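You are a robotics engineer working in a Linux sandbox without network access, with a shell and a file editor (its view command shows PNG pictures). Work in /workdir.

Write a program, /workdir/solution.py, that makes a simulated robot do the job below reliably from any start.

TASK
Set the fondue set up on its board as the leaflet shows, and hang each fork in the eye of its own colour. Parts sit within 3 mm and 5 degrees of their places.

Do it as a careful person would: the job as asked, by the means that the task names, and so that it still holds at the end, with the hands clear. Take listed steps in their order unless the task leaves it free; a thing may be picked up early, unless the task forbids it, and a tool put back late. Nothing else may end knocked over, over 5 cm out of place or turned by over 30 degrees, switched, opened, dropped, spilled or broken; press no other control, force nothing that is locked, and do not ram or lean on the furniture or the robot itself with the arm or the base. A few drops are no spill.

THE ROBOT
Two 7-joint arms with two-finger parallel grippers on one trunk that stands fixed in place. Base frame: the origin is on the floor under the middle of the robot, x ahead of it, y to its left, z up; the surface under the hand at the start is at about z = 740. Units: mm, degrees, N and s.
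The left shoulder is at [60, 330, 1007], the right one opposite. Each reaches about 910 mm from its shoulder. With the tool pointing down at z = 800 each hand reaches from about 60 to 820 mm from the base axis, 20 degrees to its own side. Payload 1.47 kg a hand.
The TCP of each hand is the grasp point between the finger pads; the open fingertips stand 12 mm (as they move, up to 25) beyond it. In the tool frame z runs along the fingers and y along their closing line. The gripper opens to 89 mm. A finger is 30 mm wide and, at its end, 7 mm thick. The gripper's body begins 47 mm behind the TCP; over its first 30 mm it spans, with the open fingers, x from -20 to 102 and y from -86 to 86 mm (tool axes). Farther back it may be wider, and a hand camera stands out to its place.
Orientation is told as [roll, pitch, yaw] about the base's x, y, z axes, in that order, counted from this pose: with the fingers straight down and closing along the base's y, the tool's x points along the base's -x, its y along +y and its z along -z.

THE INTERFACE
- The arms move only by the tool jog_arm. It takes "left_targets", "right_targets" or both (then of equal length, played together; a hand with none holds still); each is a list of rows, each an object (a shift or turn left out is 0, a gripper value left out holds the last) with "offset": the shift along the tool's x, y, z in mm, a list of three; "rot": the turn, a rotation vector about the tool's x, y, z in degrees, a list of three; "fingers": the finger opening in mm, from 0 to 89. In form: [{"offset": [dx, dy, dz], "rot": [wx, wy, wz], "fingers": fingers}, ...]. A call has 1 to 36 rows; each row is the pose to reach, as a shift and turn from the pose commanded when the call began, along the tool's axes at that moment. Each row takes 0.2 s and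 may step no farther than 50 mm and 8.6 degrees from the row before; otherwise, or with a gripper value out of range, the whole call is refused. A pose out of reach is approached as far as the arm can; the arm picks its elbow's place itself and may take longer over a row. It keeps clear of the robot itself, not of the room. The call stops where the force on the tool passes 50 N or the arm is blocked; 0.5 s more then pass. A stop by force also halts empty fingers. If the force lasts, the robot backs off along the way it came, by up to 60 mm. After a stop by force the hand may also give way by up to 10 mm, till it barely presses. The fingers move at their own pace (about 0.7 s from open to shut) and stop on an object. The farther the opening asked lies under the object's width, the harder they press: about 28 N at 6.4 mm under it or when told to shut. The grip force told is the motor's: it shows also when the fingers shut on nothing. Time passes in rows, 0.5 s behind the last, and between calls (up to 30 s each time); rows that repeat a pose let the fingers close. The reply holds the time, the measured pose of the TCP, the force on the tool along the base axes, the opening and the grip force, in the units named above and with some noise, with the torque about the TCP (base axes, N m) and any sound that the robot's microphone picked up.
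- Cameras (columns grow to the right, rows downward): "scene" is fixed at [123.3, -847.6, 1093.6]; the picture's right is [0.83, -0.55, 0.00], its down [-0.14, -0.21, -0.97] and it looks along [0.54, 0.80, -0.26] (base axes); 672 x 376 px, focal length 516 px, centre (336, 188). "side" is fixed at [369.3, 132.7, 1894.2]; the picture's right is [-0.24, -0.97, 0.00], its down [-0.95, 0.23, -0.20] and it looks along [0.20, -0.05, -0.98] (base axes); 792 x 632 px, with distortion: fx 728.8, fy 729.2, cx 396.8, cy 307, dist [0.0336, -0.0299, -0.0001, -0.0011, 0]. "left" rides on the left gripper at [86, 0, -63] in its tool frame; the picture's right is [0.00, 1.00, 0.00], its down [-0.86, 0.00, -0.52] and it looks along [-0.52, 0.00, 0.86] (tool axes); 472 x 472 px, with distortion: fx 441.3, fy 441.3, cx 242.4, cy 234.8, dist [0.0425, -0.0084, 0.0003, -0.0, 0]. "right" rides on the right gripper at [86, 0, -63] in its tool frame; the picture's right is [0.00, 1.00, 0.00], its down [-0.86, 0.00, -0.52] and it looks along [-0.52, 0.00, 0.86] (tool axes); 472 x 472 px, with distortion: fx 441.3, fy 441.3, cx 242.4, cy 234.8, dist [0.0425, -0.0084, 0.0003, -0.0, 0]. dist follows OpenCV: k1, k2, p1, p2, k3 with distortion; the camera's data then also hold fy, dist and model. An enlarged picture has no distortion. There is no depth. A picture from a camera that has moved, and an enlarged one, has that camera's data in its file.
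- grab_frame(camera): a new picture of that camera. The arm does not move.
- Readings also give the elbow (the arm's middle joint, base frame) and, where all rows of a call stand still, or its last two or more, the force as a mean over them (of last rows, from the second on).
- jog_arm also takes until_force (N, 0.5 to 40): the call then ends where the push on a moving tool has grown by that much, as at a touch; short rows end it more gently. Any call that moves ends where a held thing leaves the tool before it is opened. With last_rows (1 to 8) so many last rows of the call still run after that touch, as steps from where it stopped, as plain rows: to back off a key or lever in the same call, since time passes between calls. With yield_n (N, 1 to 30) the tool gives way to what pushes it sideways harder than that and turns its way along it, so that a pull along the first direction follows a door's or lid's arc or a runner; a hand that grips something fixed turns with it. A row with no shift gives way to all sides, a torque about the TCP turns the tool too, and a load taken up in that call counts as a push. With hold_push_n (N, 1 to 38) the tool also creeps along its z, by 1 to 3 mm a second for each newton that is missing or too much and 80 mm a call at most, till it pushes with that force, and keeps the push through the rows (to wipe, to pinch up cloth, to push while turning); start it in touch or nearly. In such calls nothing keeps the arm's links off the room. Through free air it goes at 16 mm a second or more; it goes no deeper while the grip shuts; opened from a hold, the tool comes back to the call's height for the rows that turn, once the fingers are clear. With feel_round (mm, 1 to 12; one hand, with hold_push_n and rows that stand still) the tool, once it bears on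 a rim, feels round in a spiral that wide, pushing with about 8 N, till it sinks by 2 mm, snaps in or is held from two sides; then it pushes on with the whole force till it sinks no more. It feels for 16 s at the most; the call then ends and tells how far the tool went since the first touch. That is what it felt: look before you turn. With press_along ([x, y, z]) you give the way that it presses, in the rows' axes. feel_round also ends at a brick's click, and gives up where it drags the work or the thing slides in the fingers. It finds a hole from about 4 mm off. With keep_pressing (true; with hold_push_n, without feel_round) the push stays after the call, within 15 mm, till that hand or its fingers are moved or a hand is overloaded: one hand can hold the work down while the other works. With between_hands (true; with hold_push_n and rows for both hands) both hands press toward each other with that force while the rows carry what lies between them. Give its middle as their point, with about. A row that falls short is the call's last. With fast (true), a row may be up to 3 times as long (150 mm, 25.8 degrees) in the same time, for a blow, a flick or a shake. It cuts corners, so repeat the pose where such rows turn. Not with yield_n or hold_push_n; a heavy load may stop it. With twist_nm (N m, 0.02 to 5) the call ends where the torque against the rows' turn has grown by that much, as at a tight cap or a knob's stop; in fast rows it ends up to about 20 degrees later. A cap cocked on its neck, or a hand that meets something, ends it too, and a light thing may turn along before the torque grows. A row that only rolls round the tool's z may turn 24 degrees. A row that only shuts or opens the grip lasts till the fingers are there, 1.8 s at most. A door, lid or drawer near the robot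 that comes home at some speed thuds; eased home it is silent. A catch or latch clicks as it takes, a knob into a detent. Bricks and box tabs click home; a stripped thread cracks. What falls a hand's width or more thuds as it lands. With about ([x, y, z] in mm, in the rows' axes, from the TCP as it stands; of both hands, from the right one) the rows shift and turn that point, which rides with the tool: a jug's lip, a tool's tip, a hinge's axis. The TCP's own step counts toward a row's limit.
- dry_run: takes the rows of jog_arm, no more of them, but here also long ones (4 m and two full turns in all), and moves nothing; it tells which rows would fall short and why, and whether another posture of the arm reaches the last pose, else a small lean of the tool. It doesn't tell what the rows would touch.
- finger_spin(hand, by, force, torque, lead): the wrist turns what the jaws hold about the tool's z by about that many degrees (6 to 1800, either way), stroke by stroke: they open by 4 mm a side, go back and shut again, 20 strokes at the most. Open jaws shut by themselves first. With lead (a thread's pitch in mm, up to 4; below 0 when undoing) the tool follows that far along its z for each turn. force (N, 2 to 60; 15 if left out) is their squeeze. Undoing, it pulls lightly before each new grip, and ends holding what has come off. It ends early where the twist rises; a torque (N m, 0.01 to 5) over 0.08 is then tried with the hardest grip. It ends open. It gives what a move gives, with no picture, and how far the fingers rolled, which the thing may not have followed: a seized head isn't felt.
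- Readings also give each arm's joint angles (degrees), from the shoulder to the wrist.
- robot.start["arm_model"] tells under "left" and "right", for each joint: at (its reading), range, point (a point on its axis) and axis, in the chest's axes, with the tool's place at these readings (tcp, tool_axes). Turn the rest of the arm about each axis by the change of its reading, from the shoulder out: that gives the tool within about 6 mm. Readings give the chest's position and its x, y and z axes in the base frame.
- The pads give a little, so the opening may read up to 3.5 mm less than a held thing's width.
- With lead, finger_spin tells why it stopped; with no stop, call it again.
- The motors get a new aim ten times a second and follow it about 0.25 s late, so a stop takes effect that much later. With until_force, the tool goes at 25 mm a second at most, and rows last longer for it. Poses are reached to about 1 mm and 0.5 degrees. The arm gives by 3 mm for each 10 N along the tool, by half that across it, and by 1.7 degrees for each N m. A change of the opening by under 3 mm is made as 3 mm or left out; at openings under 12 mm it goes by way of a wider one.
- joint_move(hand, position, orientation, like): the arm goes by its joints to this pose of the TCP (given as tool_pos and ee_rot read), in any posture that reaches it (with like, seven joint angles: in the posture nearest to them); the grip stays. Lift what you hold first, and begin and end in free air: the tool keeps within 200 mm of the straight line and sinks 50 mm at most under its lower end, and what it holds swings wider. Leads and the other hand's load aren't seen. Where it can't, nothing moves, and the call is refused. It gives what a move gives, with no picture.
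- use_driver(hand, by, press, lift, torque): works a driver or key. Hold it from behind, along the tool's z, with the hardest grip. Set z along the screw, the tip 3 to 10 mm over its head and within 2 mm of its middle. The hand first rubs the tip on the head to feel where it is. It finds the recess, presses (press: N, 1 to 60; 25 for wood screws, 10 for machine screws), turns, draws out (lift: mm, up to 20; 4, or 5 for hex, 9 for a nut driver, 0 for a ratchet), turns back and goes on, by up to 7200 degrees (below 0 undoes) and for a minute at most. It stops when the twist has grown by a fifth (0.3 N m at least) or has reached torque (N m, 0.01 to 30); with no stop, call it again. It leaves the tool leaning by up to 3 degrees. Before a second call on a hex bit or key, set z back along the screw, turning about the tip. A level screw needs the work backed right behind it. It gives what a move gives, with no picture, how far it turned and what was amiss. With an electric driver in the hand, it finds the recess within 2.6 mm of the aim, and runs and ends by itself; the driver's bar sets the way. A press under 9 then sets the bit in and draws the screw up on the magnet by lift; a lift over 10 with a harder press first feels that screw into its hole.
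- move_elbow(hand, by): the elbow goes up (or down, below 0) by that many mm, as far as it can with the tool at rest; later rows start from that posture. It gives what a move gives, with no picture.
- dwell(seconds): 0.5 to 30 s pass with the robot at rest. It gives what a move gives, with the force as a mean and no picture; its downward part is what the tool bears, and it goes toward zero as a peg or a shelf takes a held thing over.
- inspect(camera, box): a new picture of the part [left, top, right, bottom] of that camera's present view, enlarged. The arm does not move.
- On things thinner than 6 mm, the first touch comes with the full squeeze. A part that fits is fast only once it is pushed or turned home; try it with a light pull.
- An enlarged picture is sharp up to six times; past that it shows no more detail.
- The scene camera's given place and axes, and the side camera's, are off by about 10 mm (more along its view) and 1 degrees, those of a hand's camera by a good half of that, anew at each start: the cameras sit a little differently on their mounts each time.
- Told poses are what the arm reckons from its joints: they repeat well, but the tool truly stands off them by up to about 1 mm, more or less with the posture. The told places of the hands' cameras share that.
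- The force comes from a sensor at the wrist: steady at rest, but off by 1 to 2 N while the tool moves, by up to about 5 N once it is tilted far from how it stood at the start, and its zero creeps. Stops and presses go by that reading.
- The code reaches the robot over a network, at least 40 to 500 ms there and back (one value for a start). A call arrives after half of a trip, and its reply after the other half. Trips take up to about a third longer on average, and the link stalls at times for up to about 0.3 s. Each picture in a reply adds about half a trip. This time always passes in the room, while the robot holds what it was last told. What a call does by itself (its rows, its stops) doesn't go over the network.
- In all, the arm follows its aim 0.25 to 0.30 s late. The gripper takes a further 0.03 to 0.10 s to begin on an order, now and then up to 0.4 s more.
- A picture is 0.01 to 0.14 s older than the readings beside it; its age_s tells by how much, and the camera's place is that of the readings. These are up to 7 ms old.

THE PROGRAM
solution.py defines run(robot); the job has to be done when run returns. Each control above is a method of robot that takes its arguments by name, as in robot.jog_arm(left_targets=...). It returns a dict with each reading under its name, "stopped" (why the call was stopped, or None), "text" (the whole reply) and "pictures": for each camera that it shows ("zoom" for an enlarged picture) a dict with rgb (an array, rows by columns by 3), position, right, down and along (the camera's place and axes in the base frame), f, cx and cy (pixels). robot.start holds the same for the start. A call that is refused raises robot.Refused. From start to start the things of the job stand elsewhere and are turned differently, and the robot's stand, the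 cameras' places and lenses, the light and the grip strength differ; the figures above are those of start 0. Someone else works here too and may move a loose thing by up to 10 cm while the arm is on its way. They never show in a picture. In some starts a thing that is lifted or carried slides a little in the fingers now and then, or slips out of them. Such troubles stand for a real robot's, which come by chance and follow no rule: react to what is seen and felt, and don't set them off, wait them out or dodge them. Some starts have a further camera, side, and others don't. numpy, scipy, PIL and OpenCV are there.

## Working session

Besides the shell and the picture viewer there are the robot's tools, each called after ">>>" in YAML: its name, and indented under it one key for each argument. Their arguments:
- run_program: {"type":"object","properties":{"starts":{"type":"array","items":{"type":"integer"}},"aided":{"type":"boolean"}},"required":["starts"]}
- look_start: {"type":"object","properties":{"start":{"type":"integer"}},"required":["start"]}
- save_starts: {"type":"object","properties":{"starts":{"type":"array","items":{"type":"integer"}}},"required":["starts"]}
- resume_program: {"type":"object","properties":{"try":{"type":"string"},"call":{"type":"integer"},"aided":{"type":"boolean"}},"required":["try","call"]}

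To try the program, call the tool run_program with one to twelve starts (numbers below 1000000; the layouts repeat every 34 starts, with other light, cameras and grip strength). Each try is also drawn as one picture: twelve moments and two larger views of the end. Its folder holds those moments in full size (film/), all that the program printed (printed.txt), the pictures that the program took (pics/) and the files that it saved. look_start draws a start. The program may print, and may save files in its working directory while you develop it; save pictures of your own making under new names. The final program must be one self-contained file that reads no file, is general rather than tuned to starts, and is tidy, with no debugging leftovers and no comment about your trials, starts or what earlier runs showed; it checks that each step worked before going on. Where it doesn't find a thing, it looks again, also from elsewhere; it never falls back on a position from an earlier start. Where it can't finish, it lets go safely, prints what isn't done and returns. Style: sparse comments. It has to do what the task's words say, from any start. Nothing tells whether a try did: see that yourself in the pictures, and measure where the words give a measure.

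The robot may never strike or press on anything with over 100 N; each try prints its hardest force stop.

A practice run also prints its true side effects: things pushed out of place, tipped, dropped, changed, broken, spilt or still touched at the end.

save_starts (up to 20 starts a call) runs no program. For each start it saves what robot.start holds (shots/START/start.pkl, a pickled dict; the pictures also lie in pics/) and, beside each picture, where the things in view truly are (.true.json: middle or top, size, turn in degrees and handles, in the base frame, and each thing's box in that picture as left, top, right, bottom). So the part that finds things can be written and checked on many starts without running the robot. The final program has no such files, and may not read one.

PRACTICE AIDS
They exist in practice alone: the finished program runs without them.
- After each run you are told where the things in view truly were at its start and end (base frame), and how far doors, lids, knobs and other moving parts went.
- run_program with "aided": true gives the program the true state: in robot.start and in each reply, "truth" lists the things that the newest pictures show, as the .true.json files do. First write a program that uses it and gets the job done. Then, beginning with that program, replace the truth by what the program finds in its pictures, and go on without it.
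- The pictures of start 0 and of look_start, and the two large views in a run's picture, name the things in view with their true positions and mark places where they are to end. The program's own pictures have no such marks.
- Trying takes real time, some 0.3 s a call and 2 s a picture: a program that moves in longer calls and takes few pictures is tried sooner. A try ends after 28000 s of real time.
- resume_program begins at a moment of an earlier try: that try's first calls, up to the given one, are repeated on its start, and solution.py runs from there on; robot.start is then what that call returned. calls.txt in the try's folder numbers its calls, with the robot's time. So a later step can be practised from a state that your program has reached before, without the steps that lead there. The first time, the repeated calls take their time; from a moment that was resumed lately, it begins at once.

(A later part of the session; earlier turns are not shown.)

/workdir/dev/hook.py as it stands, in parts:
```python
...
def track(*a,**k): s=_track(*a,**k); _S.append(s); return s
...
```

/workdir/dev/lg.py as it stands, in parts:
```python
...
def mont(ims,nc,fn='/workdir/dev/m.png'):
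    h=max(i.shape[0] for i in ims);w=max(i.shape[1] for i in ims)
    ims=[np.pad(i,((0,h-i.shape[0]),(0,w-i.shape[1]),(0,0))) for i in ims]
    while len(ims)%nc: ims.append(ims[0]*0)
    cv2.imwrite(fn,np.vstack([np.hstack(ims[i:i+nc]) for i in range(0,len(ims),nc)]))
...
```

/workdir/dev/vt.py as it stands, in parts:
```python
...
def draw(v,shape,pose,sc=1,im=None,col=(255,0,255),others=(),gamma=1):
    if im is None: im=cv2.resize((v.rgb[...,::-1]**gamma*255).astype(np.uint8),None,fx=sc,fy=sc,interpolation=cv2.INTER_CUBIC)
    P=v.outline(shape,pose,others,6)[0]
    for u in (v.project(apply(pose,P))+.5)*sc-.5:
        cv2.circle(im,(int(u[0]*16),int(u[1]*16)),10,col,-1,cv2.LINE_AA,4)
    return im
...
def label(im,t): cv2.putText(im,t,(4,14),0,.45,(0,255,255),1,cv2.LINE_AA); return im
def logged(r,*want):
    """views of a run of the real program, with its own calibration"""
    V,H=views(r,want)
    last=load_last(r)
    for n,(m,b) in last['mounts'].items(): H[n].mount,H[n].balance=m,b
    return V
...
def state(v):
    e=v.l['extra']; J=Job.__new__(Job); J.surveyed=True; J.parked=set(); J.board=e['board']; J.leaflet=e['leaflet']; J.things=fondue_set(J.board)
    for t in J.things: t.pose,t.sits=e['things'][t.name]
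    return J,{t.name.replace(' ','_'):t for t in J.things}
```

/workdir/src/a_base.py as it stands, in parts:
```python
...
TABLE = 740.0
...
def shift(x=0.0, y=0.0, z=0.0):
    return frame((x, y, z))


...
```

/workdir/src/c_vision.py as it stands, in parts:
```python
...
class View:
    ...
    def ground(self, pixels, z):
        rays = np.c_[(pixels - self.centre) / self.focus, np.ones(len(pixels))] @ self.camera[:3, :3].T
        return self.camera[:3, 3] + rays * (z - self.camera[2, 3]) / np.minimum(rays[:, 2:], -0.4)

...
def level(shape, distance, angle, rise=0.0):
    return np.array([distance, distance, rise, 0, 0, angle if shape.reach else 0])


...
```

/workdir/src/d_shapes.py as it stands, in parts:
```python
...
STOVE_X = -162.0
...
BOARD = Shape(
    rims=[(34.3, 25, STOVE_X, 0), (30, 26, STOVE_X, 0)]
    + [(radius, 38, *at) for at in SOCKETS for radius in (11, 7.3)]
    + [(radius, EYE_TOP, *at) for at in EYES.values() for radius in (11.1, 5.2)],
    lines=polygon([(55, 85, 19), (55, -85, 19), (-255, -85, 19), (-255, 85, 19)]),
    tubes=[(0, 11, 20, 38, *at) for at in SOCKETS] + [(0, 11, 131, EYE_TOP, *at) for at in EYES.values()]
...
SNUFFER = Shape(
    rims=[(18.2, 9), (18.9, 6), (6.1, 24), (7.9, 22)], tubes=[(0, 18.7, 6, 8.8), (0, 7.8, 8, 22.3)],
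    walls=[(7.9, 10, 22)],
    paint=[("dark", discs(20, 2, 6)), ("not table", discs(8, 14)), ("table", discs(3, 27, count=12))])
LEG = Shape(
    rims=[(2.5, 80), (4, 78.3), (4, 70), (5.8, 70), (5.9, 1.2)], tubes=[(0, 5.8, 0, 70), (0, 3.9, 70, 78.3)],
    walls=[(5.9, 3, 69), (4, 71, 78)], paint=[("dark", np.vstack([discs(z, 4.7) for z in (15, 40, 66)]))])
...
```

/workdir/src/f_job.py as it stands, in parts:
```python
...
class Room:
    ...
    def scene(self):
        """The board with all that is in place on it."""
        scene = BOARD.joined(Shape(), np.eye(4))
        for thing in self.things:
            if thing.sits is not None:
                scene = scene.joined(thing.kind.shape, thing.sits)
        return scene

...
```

>>> run_program:
  starts: [56,57,58,59,60,61]
  aided: true

```text
start 56: the program ran to its end; ended at 1334 s after 760 calls; force stops 0; side effects: none; picture: runs/017_start56/film.png
truly, at the start (base frame, mm): fondue board middle [714.0, 43.0, 812.0], turned 93.0 degrees; stove leg middle [766.0, -170.0, 785.0], turned -93.0 degrees; stove leg middle [764.0, -210.0, 785.0], turned -93.0 degrees; stove leg middle [762.0, -249.0, 785.0], turned -93.0 degrees; burner bowl middle [476.0, 121.0, 753.0], turned 97.0 degrees; fuel tin middle [556.0, -61.0, 756.0], turned -39.0 degrees; burner cover middle [461.0, 4.0, 747.0], turned 139.0 degrees; burner snuffer middle [813.0, -418.0, 752.0], turned 24.0 degrees; stove ring middle [516.0, 289.0, 756.0], turned -94.0 degrees; fondue pot middle [701.0, 523.0, 775.0], turned -159.0 degrees; splash guard middle [721.0, 291.0, 753.0], turned -85.0 degrees; red fondue fork middle [621.0, -310.0, 761.0], turned -88.0 degrees; yellow fondue fork middle [618.0, -208.0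, 761.0], turned -88.0 degrees; green fondue fork middle [623.0, -378.0, 761.0], turned -88.0 degrees; blue fondue fork middle [620.0, -276.0, 761.0], turned -88.0 degrees; white fondue fork middle [619.0, -242.0, 761.0], turned -88.0 degrees
truly, at the end (base frame, mm): fondue board middle [714.0, 43.0, 812.0], turned 93.0 degrees; stove leg middle [655.0, -22.0, 800.0], turned -78.0 degrees; stove leg middle [745.0, 36.0, 800.0], turned -136.0 degrees; stove leg middle [750.0, -71.0, 800.0], turned -79.0 degrees; burner bowl middle [717.0, -19.0, 773.0], turned 96.0 degrees; fuel tin middle [717.0, -19.0, 780.0], turned -29.0 degrees; burner cover middle [717.0, -19.0, 793.0], turned 150.0 degrees; burner snuffer middle [717.0, -19.0, 806.0], turned 55.0 degrees; stove ring middle [722.0, -28.0, 834.0], turned -147.0 degrees; fondue pot middle [745.0, -18.0, 864.0], turned 93.0 degrees; splash guard middle [716.0, -20.0, 901.0], turned -108.0 degrees; red fondue fork middle [707.0, 179.0, 862.0], turned 113.0 degrees; yellow fondue fork middle [677.0, 159.0, 862.0], turned 113.0 degrees; green fondue fork middle [679.0, 124.0, 862.0], turned 111.0 degrees; blue fondue fork middle [712.0, 107.0, 862.0], turned 108.0 degrees; white fondue fork middle [742.0, 127.0, 862.0], turned 108.0 degrees
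[293]   lower hover purple_fork HIGH 113.3 [1.3 0.2 1.1]
[299]   lower hover purple_fork HIGH 113.3 [ 0.8 -0.4  1. ]
[305]   lower hover purple_fork HIGH 113.2 [ 0.4 -0.7  0.6]
[306]   SETBACK hover purple_fork in deliver: it does not go in 
[319]   set down purple fork [ 565.8 -344.5  761. ]
[333]   examine purple fork True 0.91 loose rel [-494.8  201.1 -159. ] lean 90.0 yaw -92.6  
[355]   lower hover purple_fork HIGH 113.4 [ 1.1 -0.1  0.9]
[361]   lower hover purple_fork HIGH 113.3 [ 0.8 -0.1  1.3]
[367]   lower hover purple_fork HIGH 113.1 [1.  0.  1.4]
[368]   SETBACK hover purple_fork in deliver: it does not go in 
[381]   set down purple fork [ 566.3 -343.6  761. ]
[395]   examine purple fork True 0.91 loose rel [-494.9  200.6 -159. ] lean 90.0 yaw -92.5  
[417]   lower hover purple_fork HIGH 113.5 [ 1.5 -0.6  1.7]
[423]   lower hover purple_fork HIGH 113.6 [ 0.8 -0.3  1.3]
[429]   lower hover purple_fork HIGH 113.6 [ 1.  -0.1  0.9]
[430]   SETBACK hover purple_fork in deliver: it does not go in 
[443]   set down purple fork [ 567.1 -343.3  761. ]
[457]   examine purple fork True 0.91 loose rel [-495.   199.9 -159. ] lean 90.0 yaw -92.5  
[479]   lower hover purple_fork HIGH 113.7 [ 1.1 -0.3  1. ]
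[485]   lower hover purple_fork HIGH 114.1 [ 1.  -0.5  1.3]
[491]   lower hover purple_fork HIGH 114.5 [ 1.1 -0.4  1.6]
[492]   SETBACK hover purple_fork in deliver: it does not go in 
[505]   set down purple fork [ 566.8 -342.8  761. ]
[519]   examine purple fork True 0.91 loose rel [-494.6  199.4 -159. ] lean 90.0 yaw -92.5  
[541]   lower hover purple_fork HIGH 113.1 [ 0.7 -0.2  1.3]
[547]   lower hover purple_fork HIGH 113.0 [ 0.3 -0.7  1.4]
[553]   lower hover purple_fork HIGH 113.4 [ 0.7 -0.4  1.3]
[554]   SETBACK hover purple_fork in deliver: it does not go in 
[567]   set down purple fork [ 567.7 -342.3  761. ]
[581]   examine purple fork True 0.91 loose rel [-493.3  199.  -159. ] lean 90.0 yaw -93.0  
[603]   lower hover purple_fork HIGH 113.4 [0.6 0.1 0.6]
The fondue set is up.
rss 494 time 1334

start 57: the program ran to its end; ended at 812 s after 487 calls; force stops 0; side effects: none; picture: runs/017_start57/film.png
truly, at the start (base frame, mm): fondue board middle [610.0, 50.0, 812.0], turned -90.0 degrees; stove leg middle [677.0, -178.0, 785.0], turned -69.0 degrees; stove leg middle [691.0, -215.0, 785.0], turned -69.0 degrees; stove leg middle [705.0, -253.0, 785.0], turned -69.0 degrees; burner bowl middle [451.0, 85.0, 753.0], turned -33.0 degrees; fuel tin middle [393.0, -111.0, 756.0], turned 37.0 degrees; burner cover middle [446.0, -21.0, 747.0], turned -168.0 degrees; burner snuffer middle [868.0, -295.0, 752.0], turned 108.0 degrees; stove ring middle [426.0, 297.0, 756.0], turned -81.0 degrees; fondue pot middle [586.0, 496.0, 775.0], turned -73.0 degrees; splash guard middle [595.0, 304.0, 753.0], turned -83.0 degrees; red fondue fork middle [474.0, -288.0, 761.0], turned -85.0 degrees; yellow fondue fork middle [465.0,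 -186.0, 761.0], turned -85.0 degrees; green fondue fork middle [480.0, -355.0, 761.0], turned -85.0 degrees; blue fondue fork middle [471.0, -254.0, 761.0], turned -85.0 degrees; white fondue fork middle [468.0, -220.0, 761.0], turned -85.0 degrees
truly, at the end (base frame, mm): fondue board middle [610.0, 50.0, 812.0], turned -90.0 degrees; stove leg middle [579.0, 166.0, 800.0], turned -39.0 degrees; stove leg middle [672.0, 112.0, 800.0], turned -13.0 degrees; stove leg middle [578.0, 59.0, 800.0], turned -70.0 degrees; burner bowl middle [610.0, 112.0, 773.0], turned -23.0 degrees; fuel tin middle [611.0, 111.0, 780.0], turned 68.0 degrees; burner cover middle [611.0, 111.0, 793.0], turned -147.0 degrees; burner snuffer middle [612.0, 110.0, 806.0], turned 145.0 degrees; stove ring middle [619.0, 112.0, 834.0], turned -90.0 degrees; fondue pot middle [581.0, 112.0, 864.0], turned -89.0 degrees; splash guard middle [610.0, 112.0, 901.0], turned -102.0 degrees; red fondue fork middle [610.0, -86.0, 862.0], turned 99.0 degrees; yellow fondue fork middle [641.0, -67.0, 862.0], turned 129.0 degrees; green fondue fork middle [641.0, -32.0, 862.0], turned 132.0 degrees; blue fondue fork middle [610.0, -15.0, 862.0], turned 105.0 degrees; white fondue fork middle [580.0, -32.0, 862.0], turned 105.0 degrees
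[147]   examine snuffer True 0.90 loose rel [1.2 3.  0. ] lean 0.0 yaw 133.2 err[1.1 0.3 0. ] 
The fondue set is up.
rss 486 time 812

start 58: the program ran to its end; ended at 882 s after 530 calls; force stops 0; side effects: none; picture: runs/017_start58/film.png
truly, at the start (base frame, mm): fondue board middle [590.0, -5.0, 812.0], turned -89.0 degrees; stove leg middle [705.0, -243.0, 785.0], turned -84.0 degrees; stove leg middle [709.0, -283.0, 785.0], turned -84.0 degrees; stove leg middle [713.0, -323.0, 785.0], turned -84.0 degrees; burner bowl middle [413.0, 81.0, 753.0], turned 56.0 degrees; fuel tin middle [408.0, -65.0, 756.0], turned 85.0 degrees; burner cover middle [404.0, -174.0, 747.0], turned 38.0 degrees; burner snuffer middle [777.0, -478.0, 752.0], turned 157.0 degrees; stove ring middle [420.0, 231.0, 756.0], turned -93.0 degrees; fondue pot middle [618.0, 493.0, 775.0], turned -131.0 degrees; splash guard middle [642.0, 249.0, 753.0], turned -84.0 degrees; red fondue fork middle [554.0, -346.0, 761.0], turned -99.0 degrees; yellow fondue fork middle [569.0, -246.0, 761.0], turned -99.0 degrees; green fondue fork middle [543.0, -414.0, 761.0], turned -99.0 degrees; blue fondue fork middle [559.0, -313.0, 761.0], turned -99.0 degrees; white fondue fork middle [564.0, -279.0, 761.0], turned -99.0 degrees
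truly, at the end (base frame, mm): fondue board middle [590.0, -5.0, 812.0], turned -89.0 degrees; stove leg middle [776.0, -58.0, 746.0], turned 179.0 degrees; stove leg middle [557.0, 110.0, 800.0], turned -46.0 degrees; stove leg middle [651.0, 58.0, 800.0], turned -51.0 degrees; burner bowl middle [588.0, 57.0, 773.0], turned 64.0 degrees; fuel tin middle [589.0, 57.0, 780.0], turned 107.0 degrees; burner cover middle [589.0, 56.0, 793.0], turned 67.0 degrees; burner snuffer middle [589.0, 57.0, 806.0], turned -155.0 degrees; stove ring middle [420.0, 231.0, 756.0], turned -93.0 degrees; fondue pot middle [618.0, 493.0, 775.0], turned -131.0 degrees; splash guard middle [642.0, 249.0, 753.0], turned -84.0 degrees; red fondue fork middle [554.0, -346.0, 761.0], turned -99.0 degrees; yellow fondue fork middle [569.0, -246.0, 761.0], turned -99.0 degrees; green fondue fork middle [543.0, -414.0, 761.0], turned -99.0 degrees; blue fondue fork middle [559.0, -313.0, 761.0], turned -99.0 degrees; white fondue fork middle [564.0, -279.0, 761.0], turned -99.0 degrees
 examine leg_2 in transfer: no hand can take it to its place 
[199]   examine leg 2 False 0.41   
[213]   examine leg 2 True 0.83 loose rel [156.9 213.1  37.2] lean 137.5 yaw -171.0 err[-3.8 13.5 59.2] 
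[213]   SETBACK examine leg_2 in transfer: no hand can take it to its place 
[227]   examine leg 2 False 0.51   
[242]   examine leg 2 False 0.54   
[255]   examine leg 2 True 0.46 loose rel [395.3 147.4 -15. ] lean 0.0 yaw 83.2 err[-0.2 -0.5 -0. ] 
[282]   SETBACK look leg_3 in confirm: it is not as it was 0.29/0.90
[298]   examine leg 3 False 0.08   
[309]   examine leg 3 False 0.31   
[322]   examine leg 3 True 0.70 loose rel [ 97.1 220.5 -28.8] lean 41.7 yaw 5.1 err[  4.1 -34.   -6.8] 
[322]   SETBACK examine leg_3 in transfer: no hand can take it to its place 
[334]   examine leg 3 False 0.54   
[345]   examine leg 3 True 0.68 loose rel [ 96.5 218.8 -15.8] lean 43.1 yaw 6.7 err[  2.3 -33.4   6.2] 
[345]   SETBACK examine leg_3 in transfer: no hand can take it to its place 
[359]   examine leg 3 False 0.45   
[373]   examine leg 3 True 0.71 loose rel [101.  219.3 -15.2] lean 50.6 yaw 5.5 err[  2.9 -37.9   6.8] 
[373]   SETBACK examine leg_3 in transfer: no hand can take it to its place 
[387]   examine leg 3 False 0.54   
[401]   examine leg 3 True 0.83 loose rel [ 47.  213.2  36.3] lean 135.2 yaw -171.8 err[-3.8 16.  58.3] 
[401]   SETBACK examine leg_3 in transfer: no hand can take it to its place 
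[415]   examine leg 3 False 0.39   
[430]   examine leg 3 False 0.59   
[441]   examine leg 3 True 0.79 loose rel [ 33.9 216.6   6.6] lean 117.0 yaw -175.2 err[-0.5 29.2 28.6] 
[441]   SETBACK examine leg_3 in transfer: no hand can take it to its place 
[453]   examine leg 3 False 0.52   
[465]   examine leg 3 True 0.66 loose rel [-24.6 145.8  95.2] lean 92.1 yaw 5.1 err[ 53.1 -29.1  95.2] 
[470]   SETBACK look leg_3 in confirm: it is not as it was 0.09/0.33
[483]   examine leg 3 False 0.44   
[494]   examine leg 3 True 0.77 loose rel [ 42.9 216.   12.3] lean 121.2 yaw -174.5 err[-1.1 20.2 34.3] 
[494]   SETBACK examine leg_3 in transfer: no hand can take it to its place 
[508]   examine leg 3 False 0.37   
[523]   examine leg 3 True 0.73 loose rel [-28.7 147.9 122.1] lean 114.8 yaw 5.7 err[ 55.1 -24.9 122.1] 
[528]   SETBACK look leg_3 in confirm: it is not as it was 0.03/0.25
The leg 3 is not in place: it is not as it was
Not done: leg 3, stove ring, pot, splash guard, green fork, yellow fork, blue fork, red fork, white fork, purple fork
rss 487 time 882

start 59: the program ran to its end; ended at 780 s after 440 calls; force stops 0; side effects: none; picture: runs/017_start59/film.png
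truly, at the start (base frame, mm): fondue board middle [560.0, 0.0, 812.0], turned -90.0 degrees; stove leg middle [634.0, -245.0, 785.0], turned -100.0 degrees; stove leg middle [628.0, -284.0, 785.0], turned -100.0 degrees; stove leg middle [621.0, -324.0, 785.0], turned -100.0 degrees; burner bowl middle [354.0, 17.0, 753.0], turned -11.0 degrees; fuel tin middle [346.0, 127.0, 756.0], turned -89.0 degrees; burner cover middle [418.0, -159.0, 747.0], turned -89.0 degrees; burner snuffer middle [717.0, -391.0, 752.0], turned -59.0 degrees; stove ring middle [430.0, 244.0, 756.0], turned -94.0 degrees; fondue pot middle [521.0, 472.0, 775.0], turned -84.0 degrees; splash guard middle [615.0, 294.0, 753.0], turned -71.0 degrees; red fondue fork middle [463.0, -331.0, 761.0], turned -83.0 degrees; yellow fondue fork middle [451.0, -230.0, 761.0], turned -83.0 degrees; green fondue fork middle [472.0, -399.0, 761.0], turned -83.0 degrees; blue fondue fork middle [459.0, -297.0, 761.0], turned -83.0 degrees; white fondue fork middle [455.0, -264.0, 761.0], turned -83.0 degrees
truly, at the end (base frame, mm): fondue board middle [560.0, 0.0, 812.0], turned -90.0 degrees; stove leg middle [529.0, 116.0, 800.0], turned -71.0 degrees; stove leg middle [529.0, 9.0, 800.0], turned -129.0 degrees; stove leg middle [622.0, 62.0, 800.0], turned -65.0 degrees; burner bowl middle [560.0, 62.0, 773.0], turned 7.0 degrees; fuel tin middle [560.0, 62.0, 780.0], turned -82.0 degrees; burner cover middle [560.0, 62.0, 793.0], turned -64.0 degrees; burner snuffer middle [560.0, 62.0, 806.0], turned -15.0 degrees; stove ring middle [570.0, 62.0, 834.0], turned -90.0 degrees; fondue pot middle [531.0, 62.0, 864.0], turned -91.0 degrees; splash guard middle [560.0, 63.0, 902.0], turned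 -96.0 degrees; red fondue fork middle [560.0, -135.0, 862.0], turned 126.0 degrees; yellow fondue fork middle [591.0, -117.0, 862.0], turned 96.0 degrees; green fondue fork middle [590.0, -82.0, 862.0], turned 130.0 degrees; blue fondue fork middle [560.0, -64.0, 862.0], turned 103.0 degrees; white fondue fork middle [529.0, -82.0, 862.0], turned 117.0 degrees
The fondue set is up.
rss 492 time 780

start 60: the program ran to its end; ended at 796 s after 443 calls; force stops 0; side effects: none; picture: runs/017_start60/film.png
truly, at the start (base frame, mm): fondue board middle [660.0, 0.0, 812.0], turned -90.0 degrees; stove leg middle [738.0, -231.0, 785.0], turned -87.0 degrees; stove leg middle [739.0, -271.0, 785.0], turned -87.0 degrees; stove leg middle [741.0, -311.0, 785.0], turned -87.0 degrees; burner bowl middle [484.0, -44.0, 753.0], turned 174.0 degrees; fuel tin middle [467.0, 65.0, 756.0], turned 106.0 degrees; burner cover middle [455.0, -161.0, 747.0], turned -80.0 degrees; burner snuffer middle [862.0, -267.0, 752.0], turned 128.0 degrees; stove ring middle [483.0, 273.0, 756.0], turned -111.0 degrees; fondue pot middle [719.0, 455.0, 775.0], turned -78.0 degrees; splash guard middle [660.0, 253.0, 753.0], turned -97.0 degrees; red fondue fork middle [569.0, -368.0, 761.0], turned -73.0 degrees; yellow fondue fork middle [540.0, -270.0, 761.0], turned -73.0 degrees; green fondue fork middle [589.0, -433.0, 761.0], turned -73.0 degrees; blue fondue fork middle [559.0, -335.0, 761.0], turned -73.0 degrees; white fondue fork middle [549.0, -302.0, 761.0], turned -73.0 degrees
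truly, at the end (base frame, mm): fondue board middle [660.0, 0.0, 812.0], turned -90.0 degrees; stove leg middle [629.0, 115.0, 800.0], turned -28.0 degrees; stove leg middle [629.0, 8.0, 800.0], turned -92.0 degrees; stove leg middle [722.0, 62.0, 800.0], turned -89.0 degrees; burner bowl middle [659.0, 62.0, 773.0], turned -168.0 degrees; fuel tin middle [660.0, 61.0, 780.0], turned 115.0 degrees; burner cover middle [660.0, 61.0, 793.0], turned -53.0 degrees; burner snuffer middle [660.0, 61.0, 806.0], turned 126.0 degrees; stove ring middle [670.0, 62.0, 834.0], turned -90.0 degrees; fondue pot middle [632.0, 62.0, 864.0], turned -90.0 degrees; splash guard middle [661.0, 61.0, 901.0], turned -113.0 degrees; red fondue fork middle [661.0, -136.0, 862.0], turned 93.0 degrees; yellow fondue fork middle [691.0, -118.0, 862.0], turned 93.0 degrees; green fondue fork middle [691.0, -82.0, 862.0], turned 97.0 degrees; blue fondue fork middle [660.0, -64.0, 862.0], turned 99.0 degrees; white fondue fork middle [629.0, -82.0, 862.0], turned 99.0 degrees
[253]   examine pot True 0.78 loose rel [-2.1  0.4 -3.5] lean 0.5 yaw -0.6 err[ 1.1  0.5 -2.5] 
The fondue set is up.
rss 493 time 796

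start 61: the program ran to its end; ended at 913 s after 528 calls; force stops 0; side effects: none; picture: runs/017_start61/film.png
truly, at the start (base frame, mm): fondue board middle [631.0, -9.0, 812.0], turned -93.0 degrees; stove leg middle [760.0, -239.0, 785.0], turned -88.0 degrees; stove leg middle [762.0, -279.0, 785.0], turned -88.0 degrees; stove leg middle [764.0, -319.0, 785.0], turned -88.0 degrees; burner bowl middle [420.0, -3.0, 753.0], turned 117.0 degrees; fuel tin middle [466.0, 97.0, 756.0], turned -69.0 degrees; burner cover middle [452.0, -164.0, 747.0], turned 8.0 degrees; burner snuffer middle [767.0, -519.0, 752.0], turned -77.0 degrees; stove ring middle [508.0, 257.0, 756.0], turned -87.0 degrees; fondue pot middle [689.0, 466.0, 775.0], turned 149.0 degrees; splash guard middle [724.0, 258.0, 753.0], turned -93.0 degrees; red fondue fork middle [593.0, -333.0, 761.0], turned -88.0 degrees; yellow fondue fork middle [590.0, -231.0, 761.0], turned -88.0 degrees; green fondue fork middle [595.0, -401.0, 761.0], turned -88.0 degrees; blue fondue fork middle [592.0, -299.0, 761.0], turned -88.0 degrees; white fondue fork middle [591.0, -265.0, 761.0], turned -88.0 degrees
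truly, at the end (base frame, mm): fondue board middle [631.0, -9.0, 812.0], turned -93.0 degrees; stove leg middle [696.0, 50.0, 800.0], turned -34.0 degrees; stove leg middle [606.0, 108.0, 800.0], turned -52.0 degrees; stove leg middle [601.0, 1.0, 800.0], turned -96.0 degrees; burner bowl middle [634.0, 53.0, 773.0], turned 135.0 degrees; fuel tin middle [634.0, 52.0, 780.0], turned -66.0 degrees; burner cover middle [634.0, 52.0, 793.0], turned 34.0 degrees; burner snuffer middle [634.0, 53.0, 806.0], turned -29.0 degrees; stove ring middle [644.0, 52.0, 834.0], turned -93.0 degrees; fondue pot middle [604.0, 54.0, 864.0], turned -94.0 degrees; splash guard middle [634.0, 52.0, 901.0], turned -113.0 degrees; red fondue fork middle [624.0, -145.0, 862.0], turned 108.0 degrees; yellow fondue fork middle [655.0, -129.0, 862.0], turned 109.0 degrees; green fondue fork middle [659.0, -93.0, 862.0], turned 97.0 degrees; blue fondue fork middle [628.0, -74.0, 862.0], turned 114.0 degrees; white fondue fork middle [596.0, -90.0, 862.0], turned 115.0 degrees
[186]    [stopped] left the tool moved [-0. -0. 74.] gap 0.0
[186]   SETBACK look leg_3 in transfer: slip 
[199]   examine leg 3 True 0.44 loose rel [309.2 180.8 -15. ] lean 0.0 yaw 94.3 err[-0.  -0.3  0. ] 
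[309]    [stopped] left the tool moved [ 0. -1. 95.] gap 0.0
[309]   SETBACK look green_fork in transfer: slip 
[323]   examine green fork True 0.90 loose rel [ 317.8 -107.6 -159. ] lean 90.0 yaw 96.7 err[-0.1 -0.2 -0. ] 
[483]    [stopped] left the tool moved [  0.  -1. 136.] gap 0.0
[483]   SETBACK look purple_fork in transfer: slip 
[498]   examine purple fork True 0.79 loose rel [ 244.4  -41.5 -159. ] lean 90.0 yaw 95.2  
The fondue set is up.
rss 486 time 913
```

```bash
cd /workdir && sed -n '/purple fork/,+12p' runs/017_start56/out.txt | head -14 | cut -c1-190; grep -n -B1 -A8 "leg 2 right" runs/017_start58/out.txt | head -16| cut -c1-170; cd dev; cat > w9.py <<'E'
from w1 import *
ims=[]
V=logged('/workdir/runs/017_start56','purple')
for v in V[2:8]:
    J,T=state(v); e=v.l['extra']; im=draw(v,BOARD,J.board,1,col=(0,255,255),gamma=.8)
    if 'held' in e: im=draw(v,T['purple_fork'].kind.shape,v.tool@e['held'],1,im)
    ims.append(label(im,v.tag))
V=logged('/workdir/runs/017_start58','examine leg','find leg')
for v in V[2:8]:
    e=v.l['extra']; im=draw(v,LEG,e['pose'],1,gamma=.8) if 'pose' in e else (v.rgb[...,::-1]**.8*255).astype(np.uint8)
    ims.append(label(im,v.tag))
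mont(ims,4)
E
python w9.py
```

```text
[266 495s] purple fork right tilt 22 margin 29
[276 512s]   confirm 0.70/1.00 
[278 514s]   confirm 0.72/1.00 
[281 520s]   picked gap 12.9 force 27.5
[288 530s]   sight 0.63/0.28 0.62/0.28 0.71/0.30 0.71/0.30 0.58/1.00 held moved [ 0.6  0.4  0.2 -0.3  0.2 -0.1]  board [0. 0.] 0.0 err[-4.4 -0.1  0. ]
[291 534s]   sight 0.65/0.26 0.65/0.25 0.71/0.25 0.71/0.25 0.13/1.00 held moved [-0.1  0.  -0.   0.   0.1 -0.1]  board [ 0.1 -0.1] 0.0 err[-4.4 -0.1  0. ]
[293 540s]   lower hover purple_fork HIGH 113.3 [1.3 0.2 1.1]
[297 543s]   sight 0.66/0.27 0.65/0.27 0.73/0.28 0.73/0.28 0.11/1.00 held moved [ 0.3  0.   0.2  0.1 -0.4 -0.1]  board [ 0.1 -0.1] 0.0 err[-4.3 -0.2  0. ]
[299 549s]   lower hover purple_fork HIGH 113.3 [ 0.8 -0.4  1. ]
[303 552s]   sight 0.67/0.25 0.67/0.24 0.73/0.27 0.73/0.27 0.13/1.00 held moved [ 0.  -0.  -0.1 -0.  -0.2 -0. ]  board [ 0.1 -0.2] 0.0 err[-4.4 -0.3 -0. ]
[305 558s]   lower hover purple_fork HIGH 113.2 [ 0.4 -0.7  0.6]
[306 560s]   SETBACK hover purple_fork in deliver: it does not go in 
[319 581s]   set down purple fork [ 565.8 -344.5  761. ]
[333 606s]   examine purple fork True 0.91 loose rel [-494.8  201.1 -159. ] lean 90.0 yaw -92.6  
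44-[156 273s]   verify leg 1 True 0.69/1.00 0.71/0.89 0.72/0.89 [-0.1  0.   0. ] err[ 0.  -0.4  0. ]
45:[156 273s] leg 2 right tilt 12 margin 30
46-[161 281s]   confirm 0.82/0.97 err[-0.1 -0.4  0. ]
47-[163 283s]   confirm 0.77/0.96 err[ 0.2 -0.3  0. ]
48-[166 288s]   picked gap 12.1 force 20.7
49-[167 292s]    [stopped] left the tool moved [-71. 168. 171.] gap 0.0
50-[167 292s]    [sound] ['heard: thud']
51-[167 292s]   SETBACK look leg_2 in transfer: slip 
52-[184 315s]   examine leg 2 True 0.72 loose rel [211.2 220.4 -14. ] lean 90.0 yaw 0.8 err[  3.9 -40.7   8. ] 
53-[184 315s]   found leg 2 [779.9 -98.7 746. ] err[  3.9 -40.7   8. ] 
--
62-[255 430s]   found leg 2 [ 708.8 -283.5  745. ] err[-0.2 -0.5 -0. ] 
63:[255 430s] leg 2 right tilt 12 margin 27
64-[262 442s]   confirm 0.86/0.97 err[ 0.2 -0.   0. ]
65-[264 444s]   confirm 0.81/0.97 err[0.4 0.  0. ]
66-[267 449s]   picked gap 11.7 force 21.0
```

View /workdir/dev/m.png

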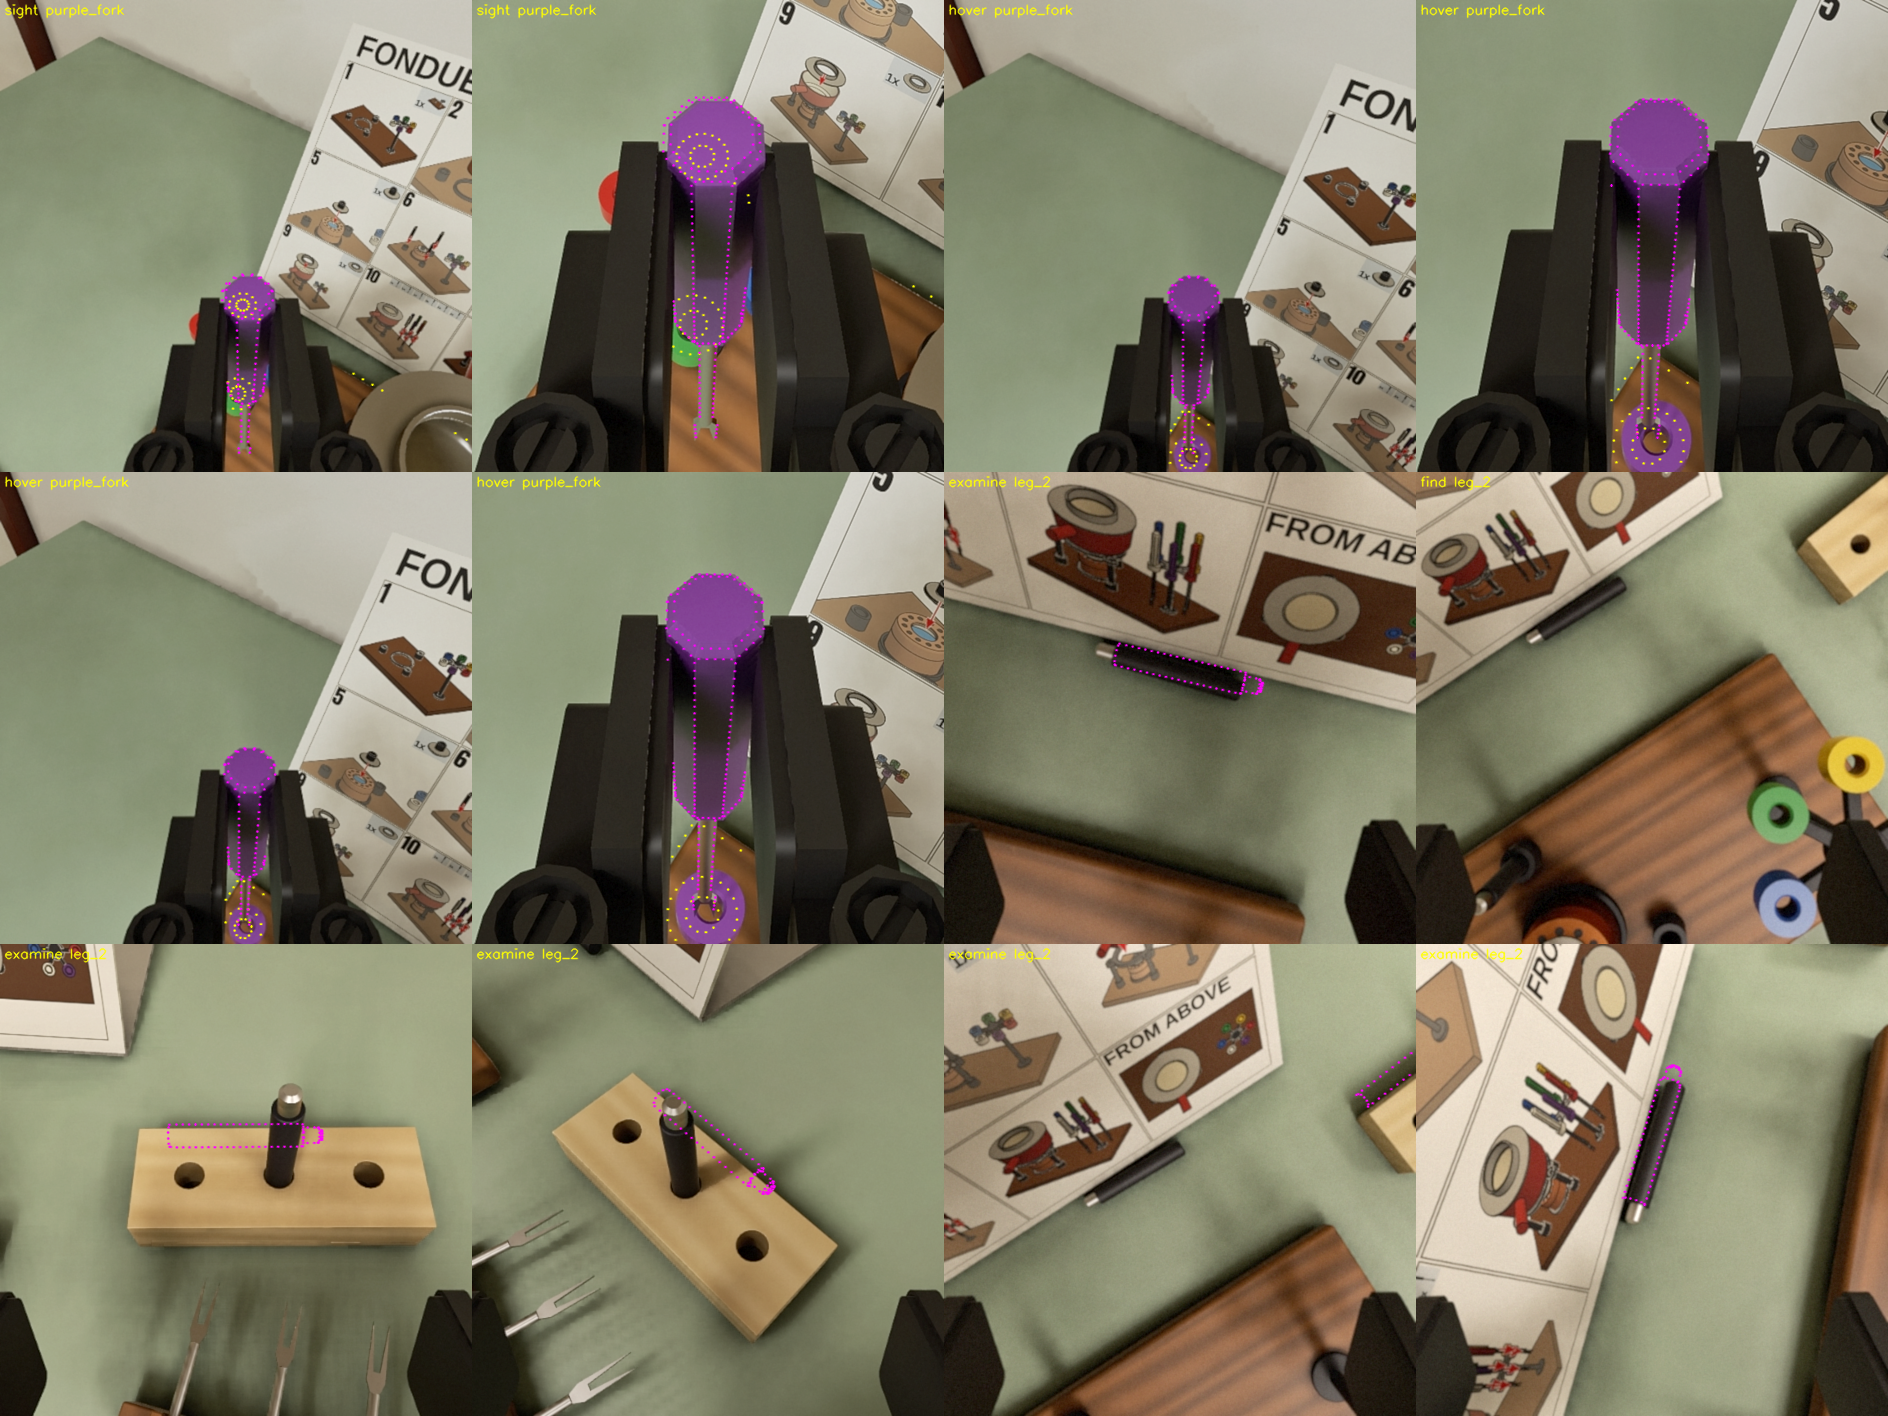

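```bash
cd /workdir && grep -E "mount|board found|sight" runs/017_start56/out.txt | sed -E 's/[0-9.]+\/[0-9.]+ ([0-9.]+\/[0-9.]+ )*([0-9.]+\/[0-9.]+) held moved \[[^]]*\]/\2/' | head -26 | cut -c1-150; echo; grep -E "mount" runs/017_start57/out.txt | cut -c1-110; sed -n '/burner bowl left/,/leg 1/p' runs/017_start57/out.txt | grep -v -E "picked|lower"| sed -E 's/([0-9.]+\/[0-9.]+ )+([0-9.]+\/[0-9.]+)/\2/' | cut -c1-150
```

```text
[26 36s] board found [709.4 146.1 740. ] 93.0 err[0.7 3.3 0. ] 0.76/1.00
[41 65s] mount right [-1.4  1.9 -9.2  0.8 -0.  -0.2] err[-0.5  0.3  0. ] 0.80/1.00 0.84/1.00 0.75/1.00 0.78/0.99 0.85/1.00
[59 98s] mount left [ 4.8  1.8  4.1  0.3 -0.1  0.1] err[ 0.4 -0.1  0. ] 0.79/1.00 0.77/1.00 0.74/1.00 0.83/1.00 0.82/1.00
[70 146s]   sight 0.70/1.00  board [-1.  -0.2] -0.2 err[-0.2 -0.3  0. ]
[72 149s]   sight 0.40/1.00  board [-1.1 -0.7] -0.2 err[-0.2 -0.8  0. ]
[88 176s]   sight 0.65/1.00  board [-1.1 -0.3] -0.3 err[-0.  -0.4  0. ]
[90 178s]   sight 0.56/1.00  board [-1.  -0.5] -0.2 err[ 0.  -0.6  0. ]
[106 209s]   sight 0.70/1.00  board [-0.9 -0.1] -0.2 err[ 0.1 -0.2  0. ]
[108 211s]   sight 0.53/1.00  board [-1.  -0.6] -0.2 err[-0.1 -0.7  0. ]
[127 248s]   sight 0.74/1.00  board [-2.5  0.1] -0.7 err[-0.2  0.1  0. ]
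[129 250s]   sight 0.64/1.00  board [-2.7 -0.4] -0.7 err[-0.5 -0.4  0. ]
[145 278s]   sight 0.77/1.00  board [-2.4 -0.4] -0.4 err[-1.2 -0.3 -0. ]
[147 281s]   sight 0.65/1.00  board [-2.4 -0.7] -0.4 err[-1.2 -0.5 -0. ]
[173 326s]   sight 0.69/1.00  board [-3.   0.2] -0.3 err[-1.4  0.3  0. ]
[175 329s]   sight 0.61/1.00  board [-3.1 -0. ] -0.3 err[-1.6  0.1  0. ]
[192 358s]   sight 0.73/1.00  board [-2.3  0.5] -0.6 err[-0.3 -0.1  0. ]
[194 361s]   sight 0.69/1.00  board [-2.2  0.1] -0.6 err[-0.1 -0.6  0. ]
[211 393s]   sight 0.70/1.00 SLID board [-2.6  0. ] -0.5 err[-0.8 -0.1  0. ]
[213 396s]   sight 0.63/1.00  board [-2.6 -0.7] -0.5 err[-0.8 -0.8  0. ]
[232 434s]   sight 0.66/1.00 SLID board [-0.7  0.8] 0.0 err[-0.4  0.7  0. ]
[234 436s]   sight 0.74/1.00  board [-1.   0.9] 0.0 err[-0.8  0.8  0. ]
[259 482s]   sight 0.76/1.00  board [-1.7 -0.4] -0.6 err[ 0.4 -0.5  0. ]
[261 485s]   sight 0.62/1.00  board [-1.7 -0.5] -0.7 err[ 0.5 -0.6  0. ]
[288 530s]   sight 0.58/1.00  board [0. 0.] 0.0 err[-4.4 -0.1  0. ]
[291 534s]   sight 0.13/1.00  board [ 0.1 -0.1] 0.0 err[-4.4 -0.1  0. ]
[297 543s]   sight 0.11/1.00  board [ 0.1 -0.1] 0.0 err[-4.3 -0.2  0. ]

[41 60s] mount right [-3.4  4.4  0.7  0.  -0.3 -0.1] err[ 0.4 -0.1  0. ] 0.83/1.00 0.88/1.00 0.78/1.00 0.82/1.
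[59 89s] mount left [-3.6 -4.7  6.4 -0.2 -0.4  0.2] err[-0.4 -0.5  0. ] 0.81/1.00 0.84/1.00 0.77/1.00 0.85/1.0
[59 89s] burner bowl left tilt 0 margin 29
[63 123s]   confirm 0.87/0.87 err[0.3 0.  0. ]
[65 125s]   confirm 0.85/0.82 err[-0.1  0.5  0. ]
[70 135s]   sight 0.64/1.00 held moved [0.4 0.  0.9 0.3 0.3 0. ]  board [-0.5  0.2] 0.1 err[-0.5 -0.2  0. ]
[72 137s]   sight 0.21/1.00 held moved [ 0.  -0.   0.1 -0.   0.   0. ]  board [-0.4  0.4] 0.1 err[-0.4 -0.1  0. ]
[77 145s]   verify burner bowl True 0.79/0.94 [ 0.1 -0.2 -0. ] err[-0.1 -0.6 -0. ]
[77 145s] fuel tin left tilt 0 margin 30
[82 150s]   confirm 0.87/0.93 err[-0.  0.  0.]
[84 152s]   confirm 0.87/0.90 err[0.  0.3 0. ]
[90 164s]   sight 0.59/1.00 held moved [ 0.2  0.4  0.3  0.6  0.1 -0. ]  board [-0.1  0.2] -0.1 err[-0.8 -0.3  0. ]
[92 166s]   sight 0.50/1.00 held moved [-0.1  0.1 -0.1  0.1  0.  -0. ]  board [-0.2  0.4] -0.1 err[-1. -0.  0.]
[97 176s]   verify fuel tin True 0.95/1.00 [0.8 1.  0. ] err[ 0.1 -0.3 -0. ]
[97 176s] burner cover left tilt 0 margin 30
[102 182s]   confirm 0.94/0.95 err[-0.4 -0.5  0. ]
[104 184s]   confirm 0.92/1.00 err[-0.3 -0.2  0. ]
[109 195s]   sight 0.70/1.00 held moved [ 0.2  0.2  0.5 -0.   0.1 -0. ]  board [0.1 0.1] -0.1 err[-0.5 -0.4  0. ]
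[111 197s]   sight 0.48/1.00 held moved [ 0.1 -0.   0.1 -0.1 -0.  -0. ]  board [-0.2  0.5] -0.1 err[-0.8 -0.   0. ]
[116 206s]   verify burner cover True 0.92/0.84 [-0.3  0.3  0. ] err[ 0.4 -0.2  0. ]
[116 206s] snuffer right tilt 36 margin 30
[123 216s]   confirm 0.63/1.00 err[ 1.1 -0.1  0. ]
[125 218s]   confirm 0.58/1.00 err[ 0.8 -0.1  0. ]
[131 232s]   sight 0.76/1.00 held moved [-0.3  0.3  0.3 -0.  -0.2 -0. ]  board [0.1 0.5] -0.1 err[-0.6  0.1  0. ]
[133 235s]   sight 0.69/1.00 held moved [ 0.  -0.1  0.2 -0.  -0.  -0. ]  board [-0.1  0.6] -0.1 err[-0.7  0.1  0. ]
[138 243s]   verify snuffer False 0.76/1.00 False 
[147 255s]   examine snuffer True 0.90 loose rel [1.2 3.  0. ] lean 0.0 yaw 133.2 err[1.1 0.3 0. ] 
[147 255s] snuffer left tilt 0 margin 30
[155 270s]   confirm 0.77/0.60 err[ 0.2 -0.6  0. ]
[157 271s]   confirm 0.78/0.57 err[ 0.1 -0.5  0. ]
[162 279s]   sight 0.60/1.00 held moved [ 0.1  0.3 -0.1 -0.1 -0.   0. ]  board [ 0.9 -1.2] -0.1 err[ 0.3 -1.7 -0. ]
[164 282s]   sight 0.46/1.00 held moved [-0.   0.  -0.1 -0.  -0.  -0. ]  board [ 1.1 -1.1] -0.1 err[ 0.5 -1.6 -0. ]
[169 290s]   verify snuffer True 0.74/0.60 [0.2 0.8 0. ] err[-1.1  1.4 -0. ]
[169 290s] leg 1 right tilt 24 margin 29
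```

```bash
cd /workdir/dev; cat > w9.py <<'E'
from w1 import *
ims=[]
V=logged('/workdir/runs/017_start57','snuffer')
for v in V:
    J,T=state(v); e=v.l['extra']
    if v.tag.split()[0] not in('hover','after'): continue
    sc=J.scene(); P=v.tool@e['held'] if 'held' in e else e['pose']
    s=track(v,sc,J.board,level(sc,6,1.5),level(sc,3.5,.85),shift(*v.ground(v.size[None]/2,TABLE)[0]),[(SNUFFER,P)],120)
    im=draw(v,sc,s.pose,2,col=(0,255,255),gamma=.8,others=[(SNUFFER,P)]); im=draw(v,SNUFFER,P,2,im)
    ims.append(label(im,v.tag+' %.2f %s'%(s.edges,((s.pose-J.board)@shift(STOVE_X))[:2,3])))
    print(v.tag,[ (t['name'][-5:],t['centre'],t['yaw']) for t in v.l['truth'] if 'burner' in t['name'] or 'board' in t['name']], P[:3,3], J.board@shift(STOVE_X)[:,3])
mont(ims[:4],2)
E
python w9.py
```

```text
hover snuffer [('board', [610.0, 50.0, 812.0], -90.0), (' bowl', [610.0, 112.0, 773.0], -23.0), ('cover', [610.0, 112.0, 793.0], -147.0), ('uffer', [611.0, 112.0, 821.0], 144.0)] [610.66 112.43 809.09] [610.1  111.54 740.     1.  ]
after snuffer [('board', [610.0, 50.0, 812.0], -90.0), (' bowl', [610.0, 112.0, 773.0], -23.0), ('cover', [611.0, 111.0, 793.0], -147.0), ('uffer', [612.0, 110.0, 806.0], 145.0)] [610.17 112.24 794.  ] [610.1  111.54 740.     1.  ]
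hover snuffer [('board', [610.0, 50.0, 812.0], -90.0), (' bowl', [610.0, 112.0, 773.0], -23.0), ('cover', [611.0, 111.0, 793.0], -147.0), ('uffer', [611.0, 110.0, 822.0], 145.0)] [611.4  110.17 809.84] [610.1  111.54 740.     1.  ]
after snuffer [('board', [610.0, 50.0, 812.0], -90.0), (' bowl', [610.0, 112.0, 773.0], -23.0), ('cover', [611.0, 111.0, 793.0], -147.0), ('uffer', [612.0, 110.0, 806.0], 145.0)] [611.3  110.54 794.  ] [610.1  111.54 740.     1.  ]
```

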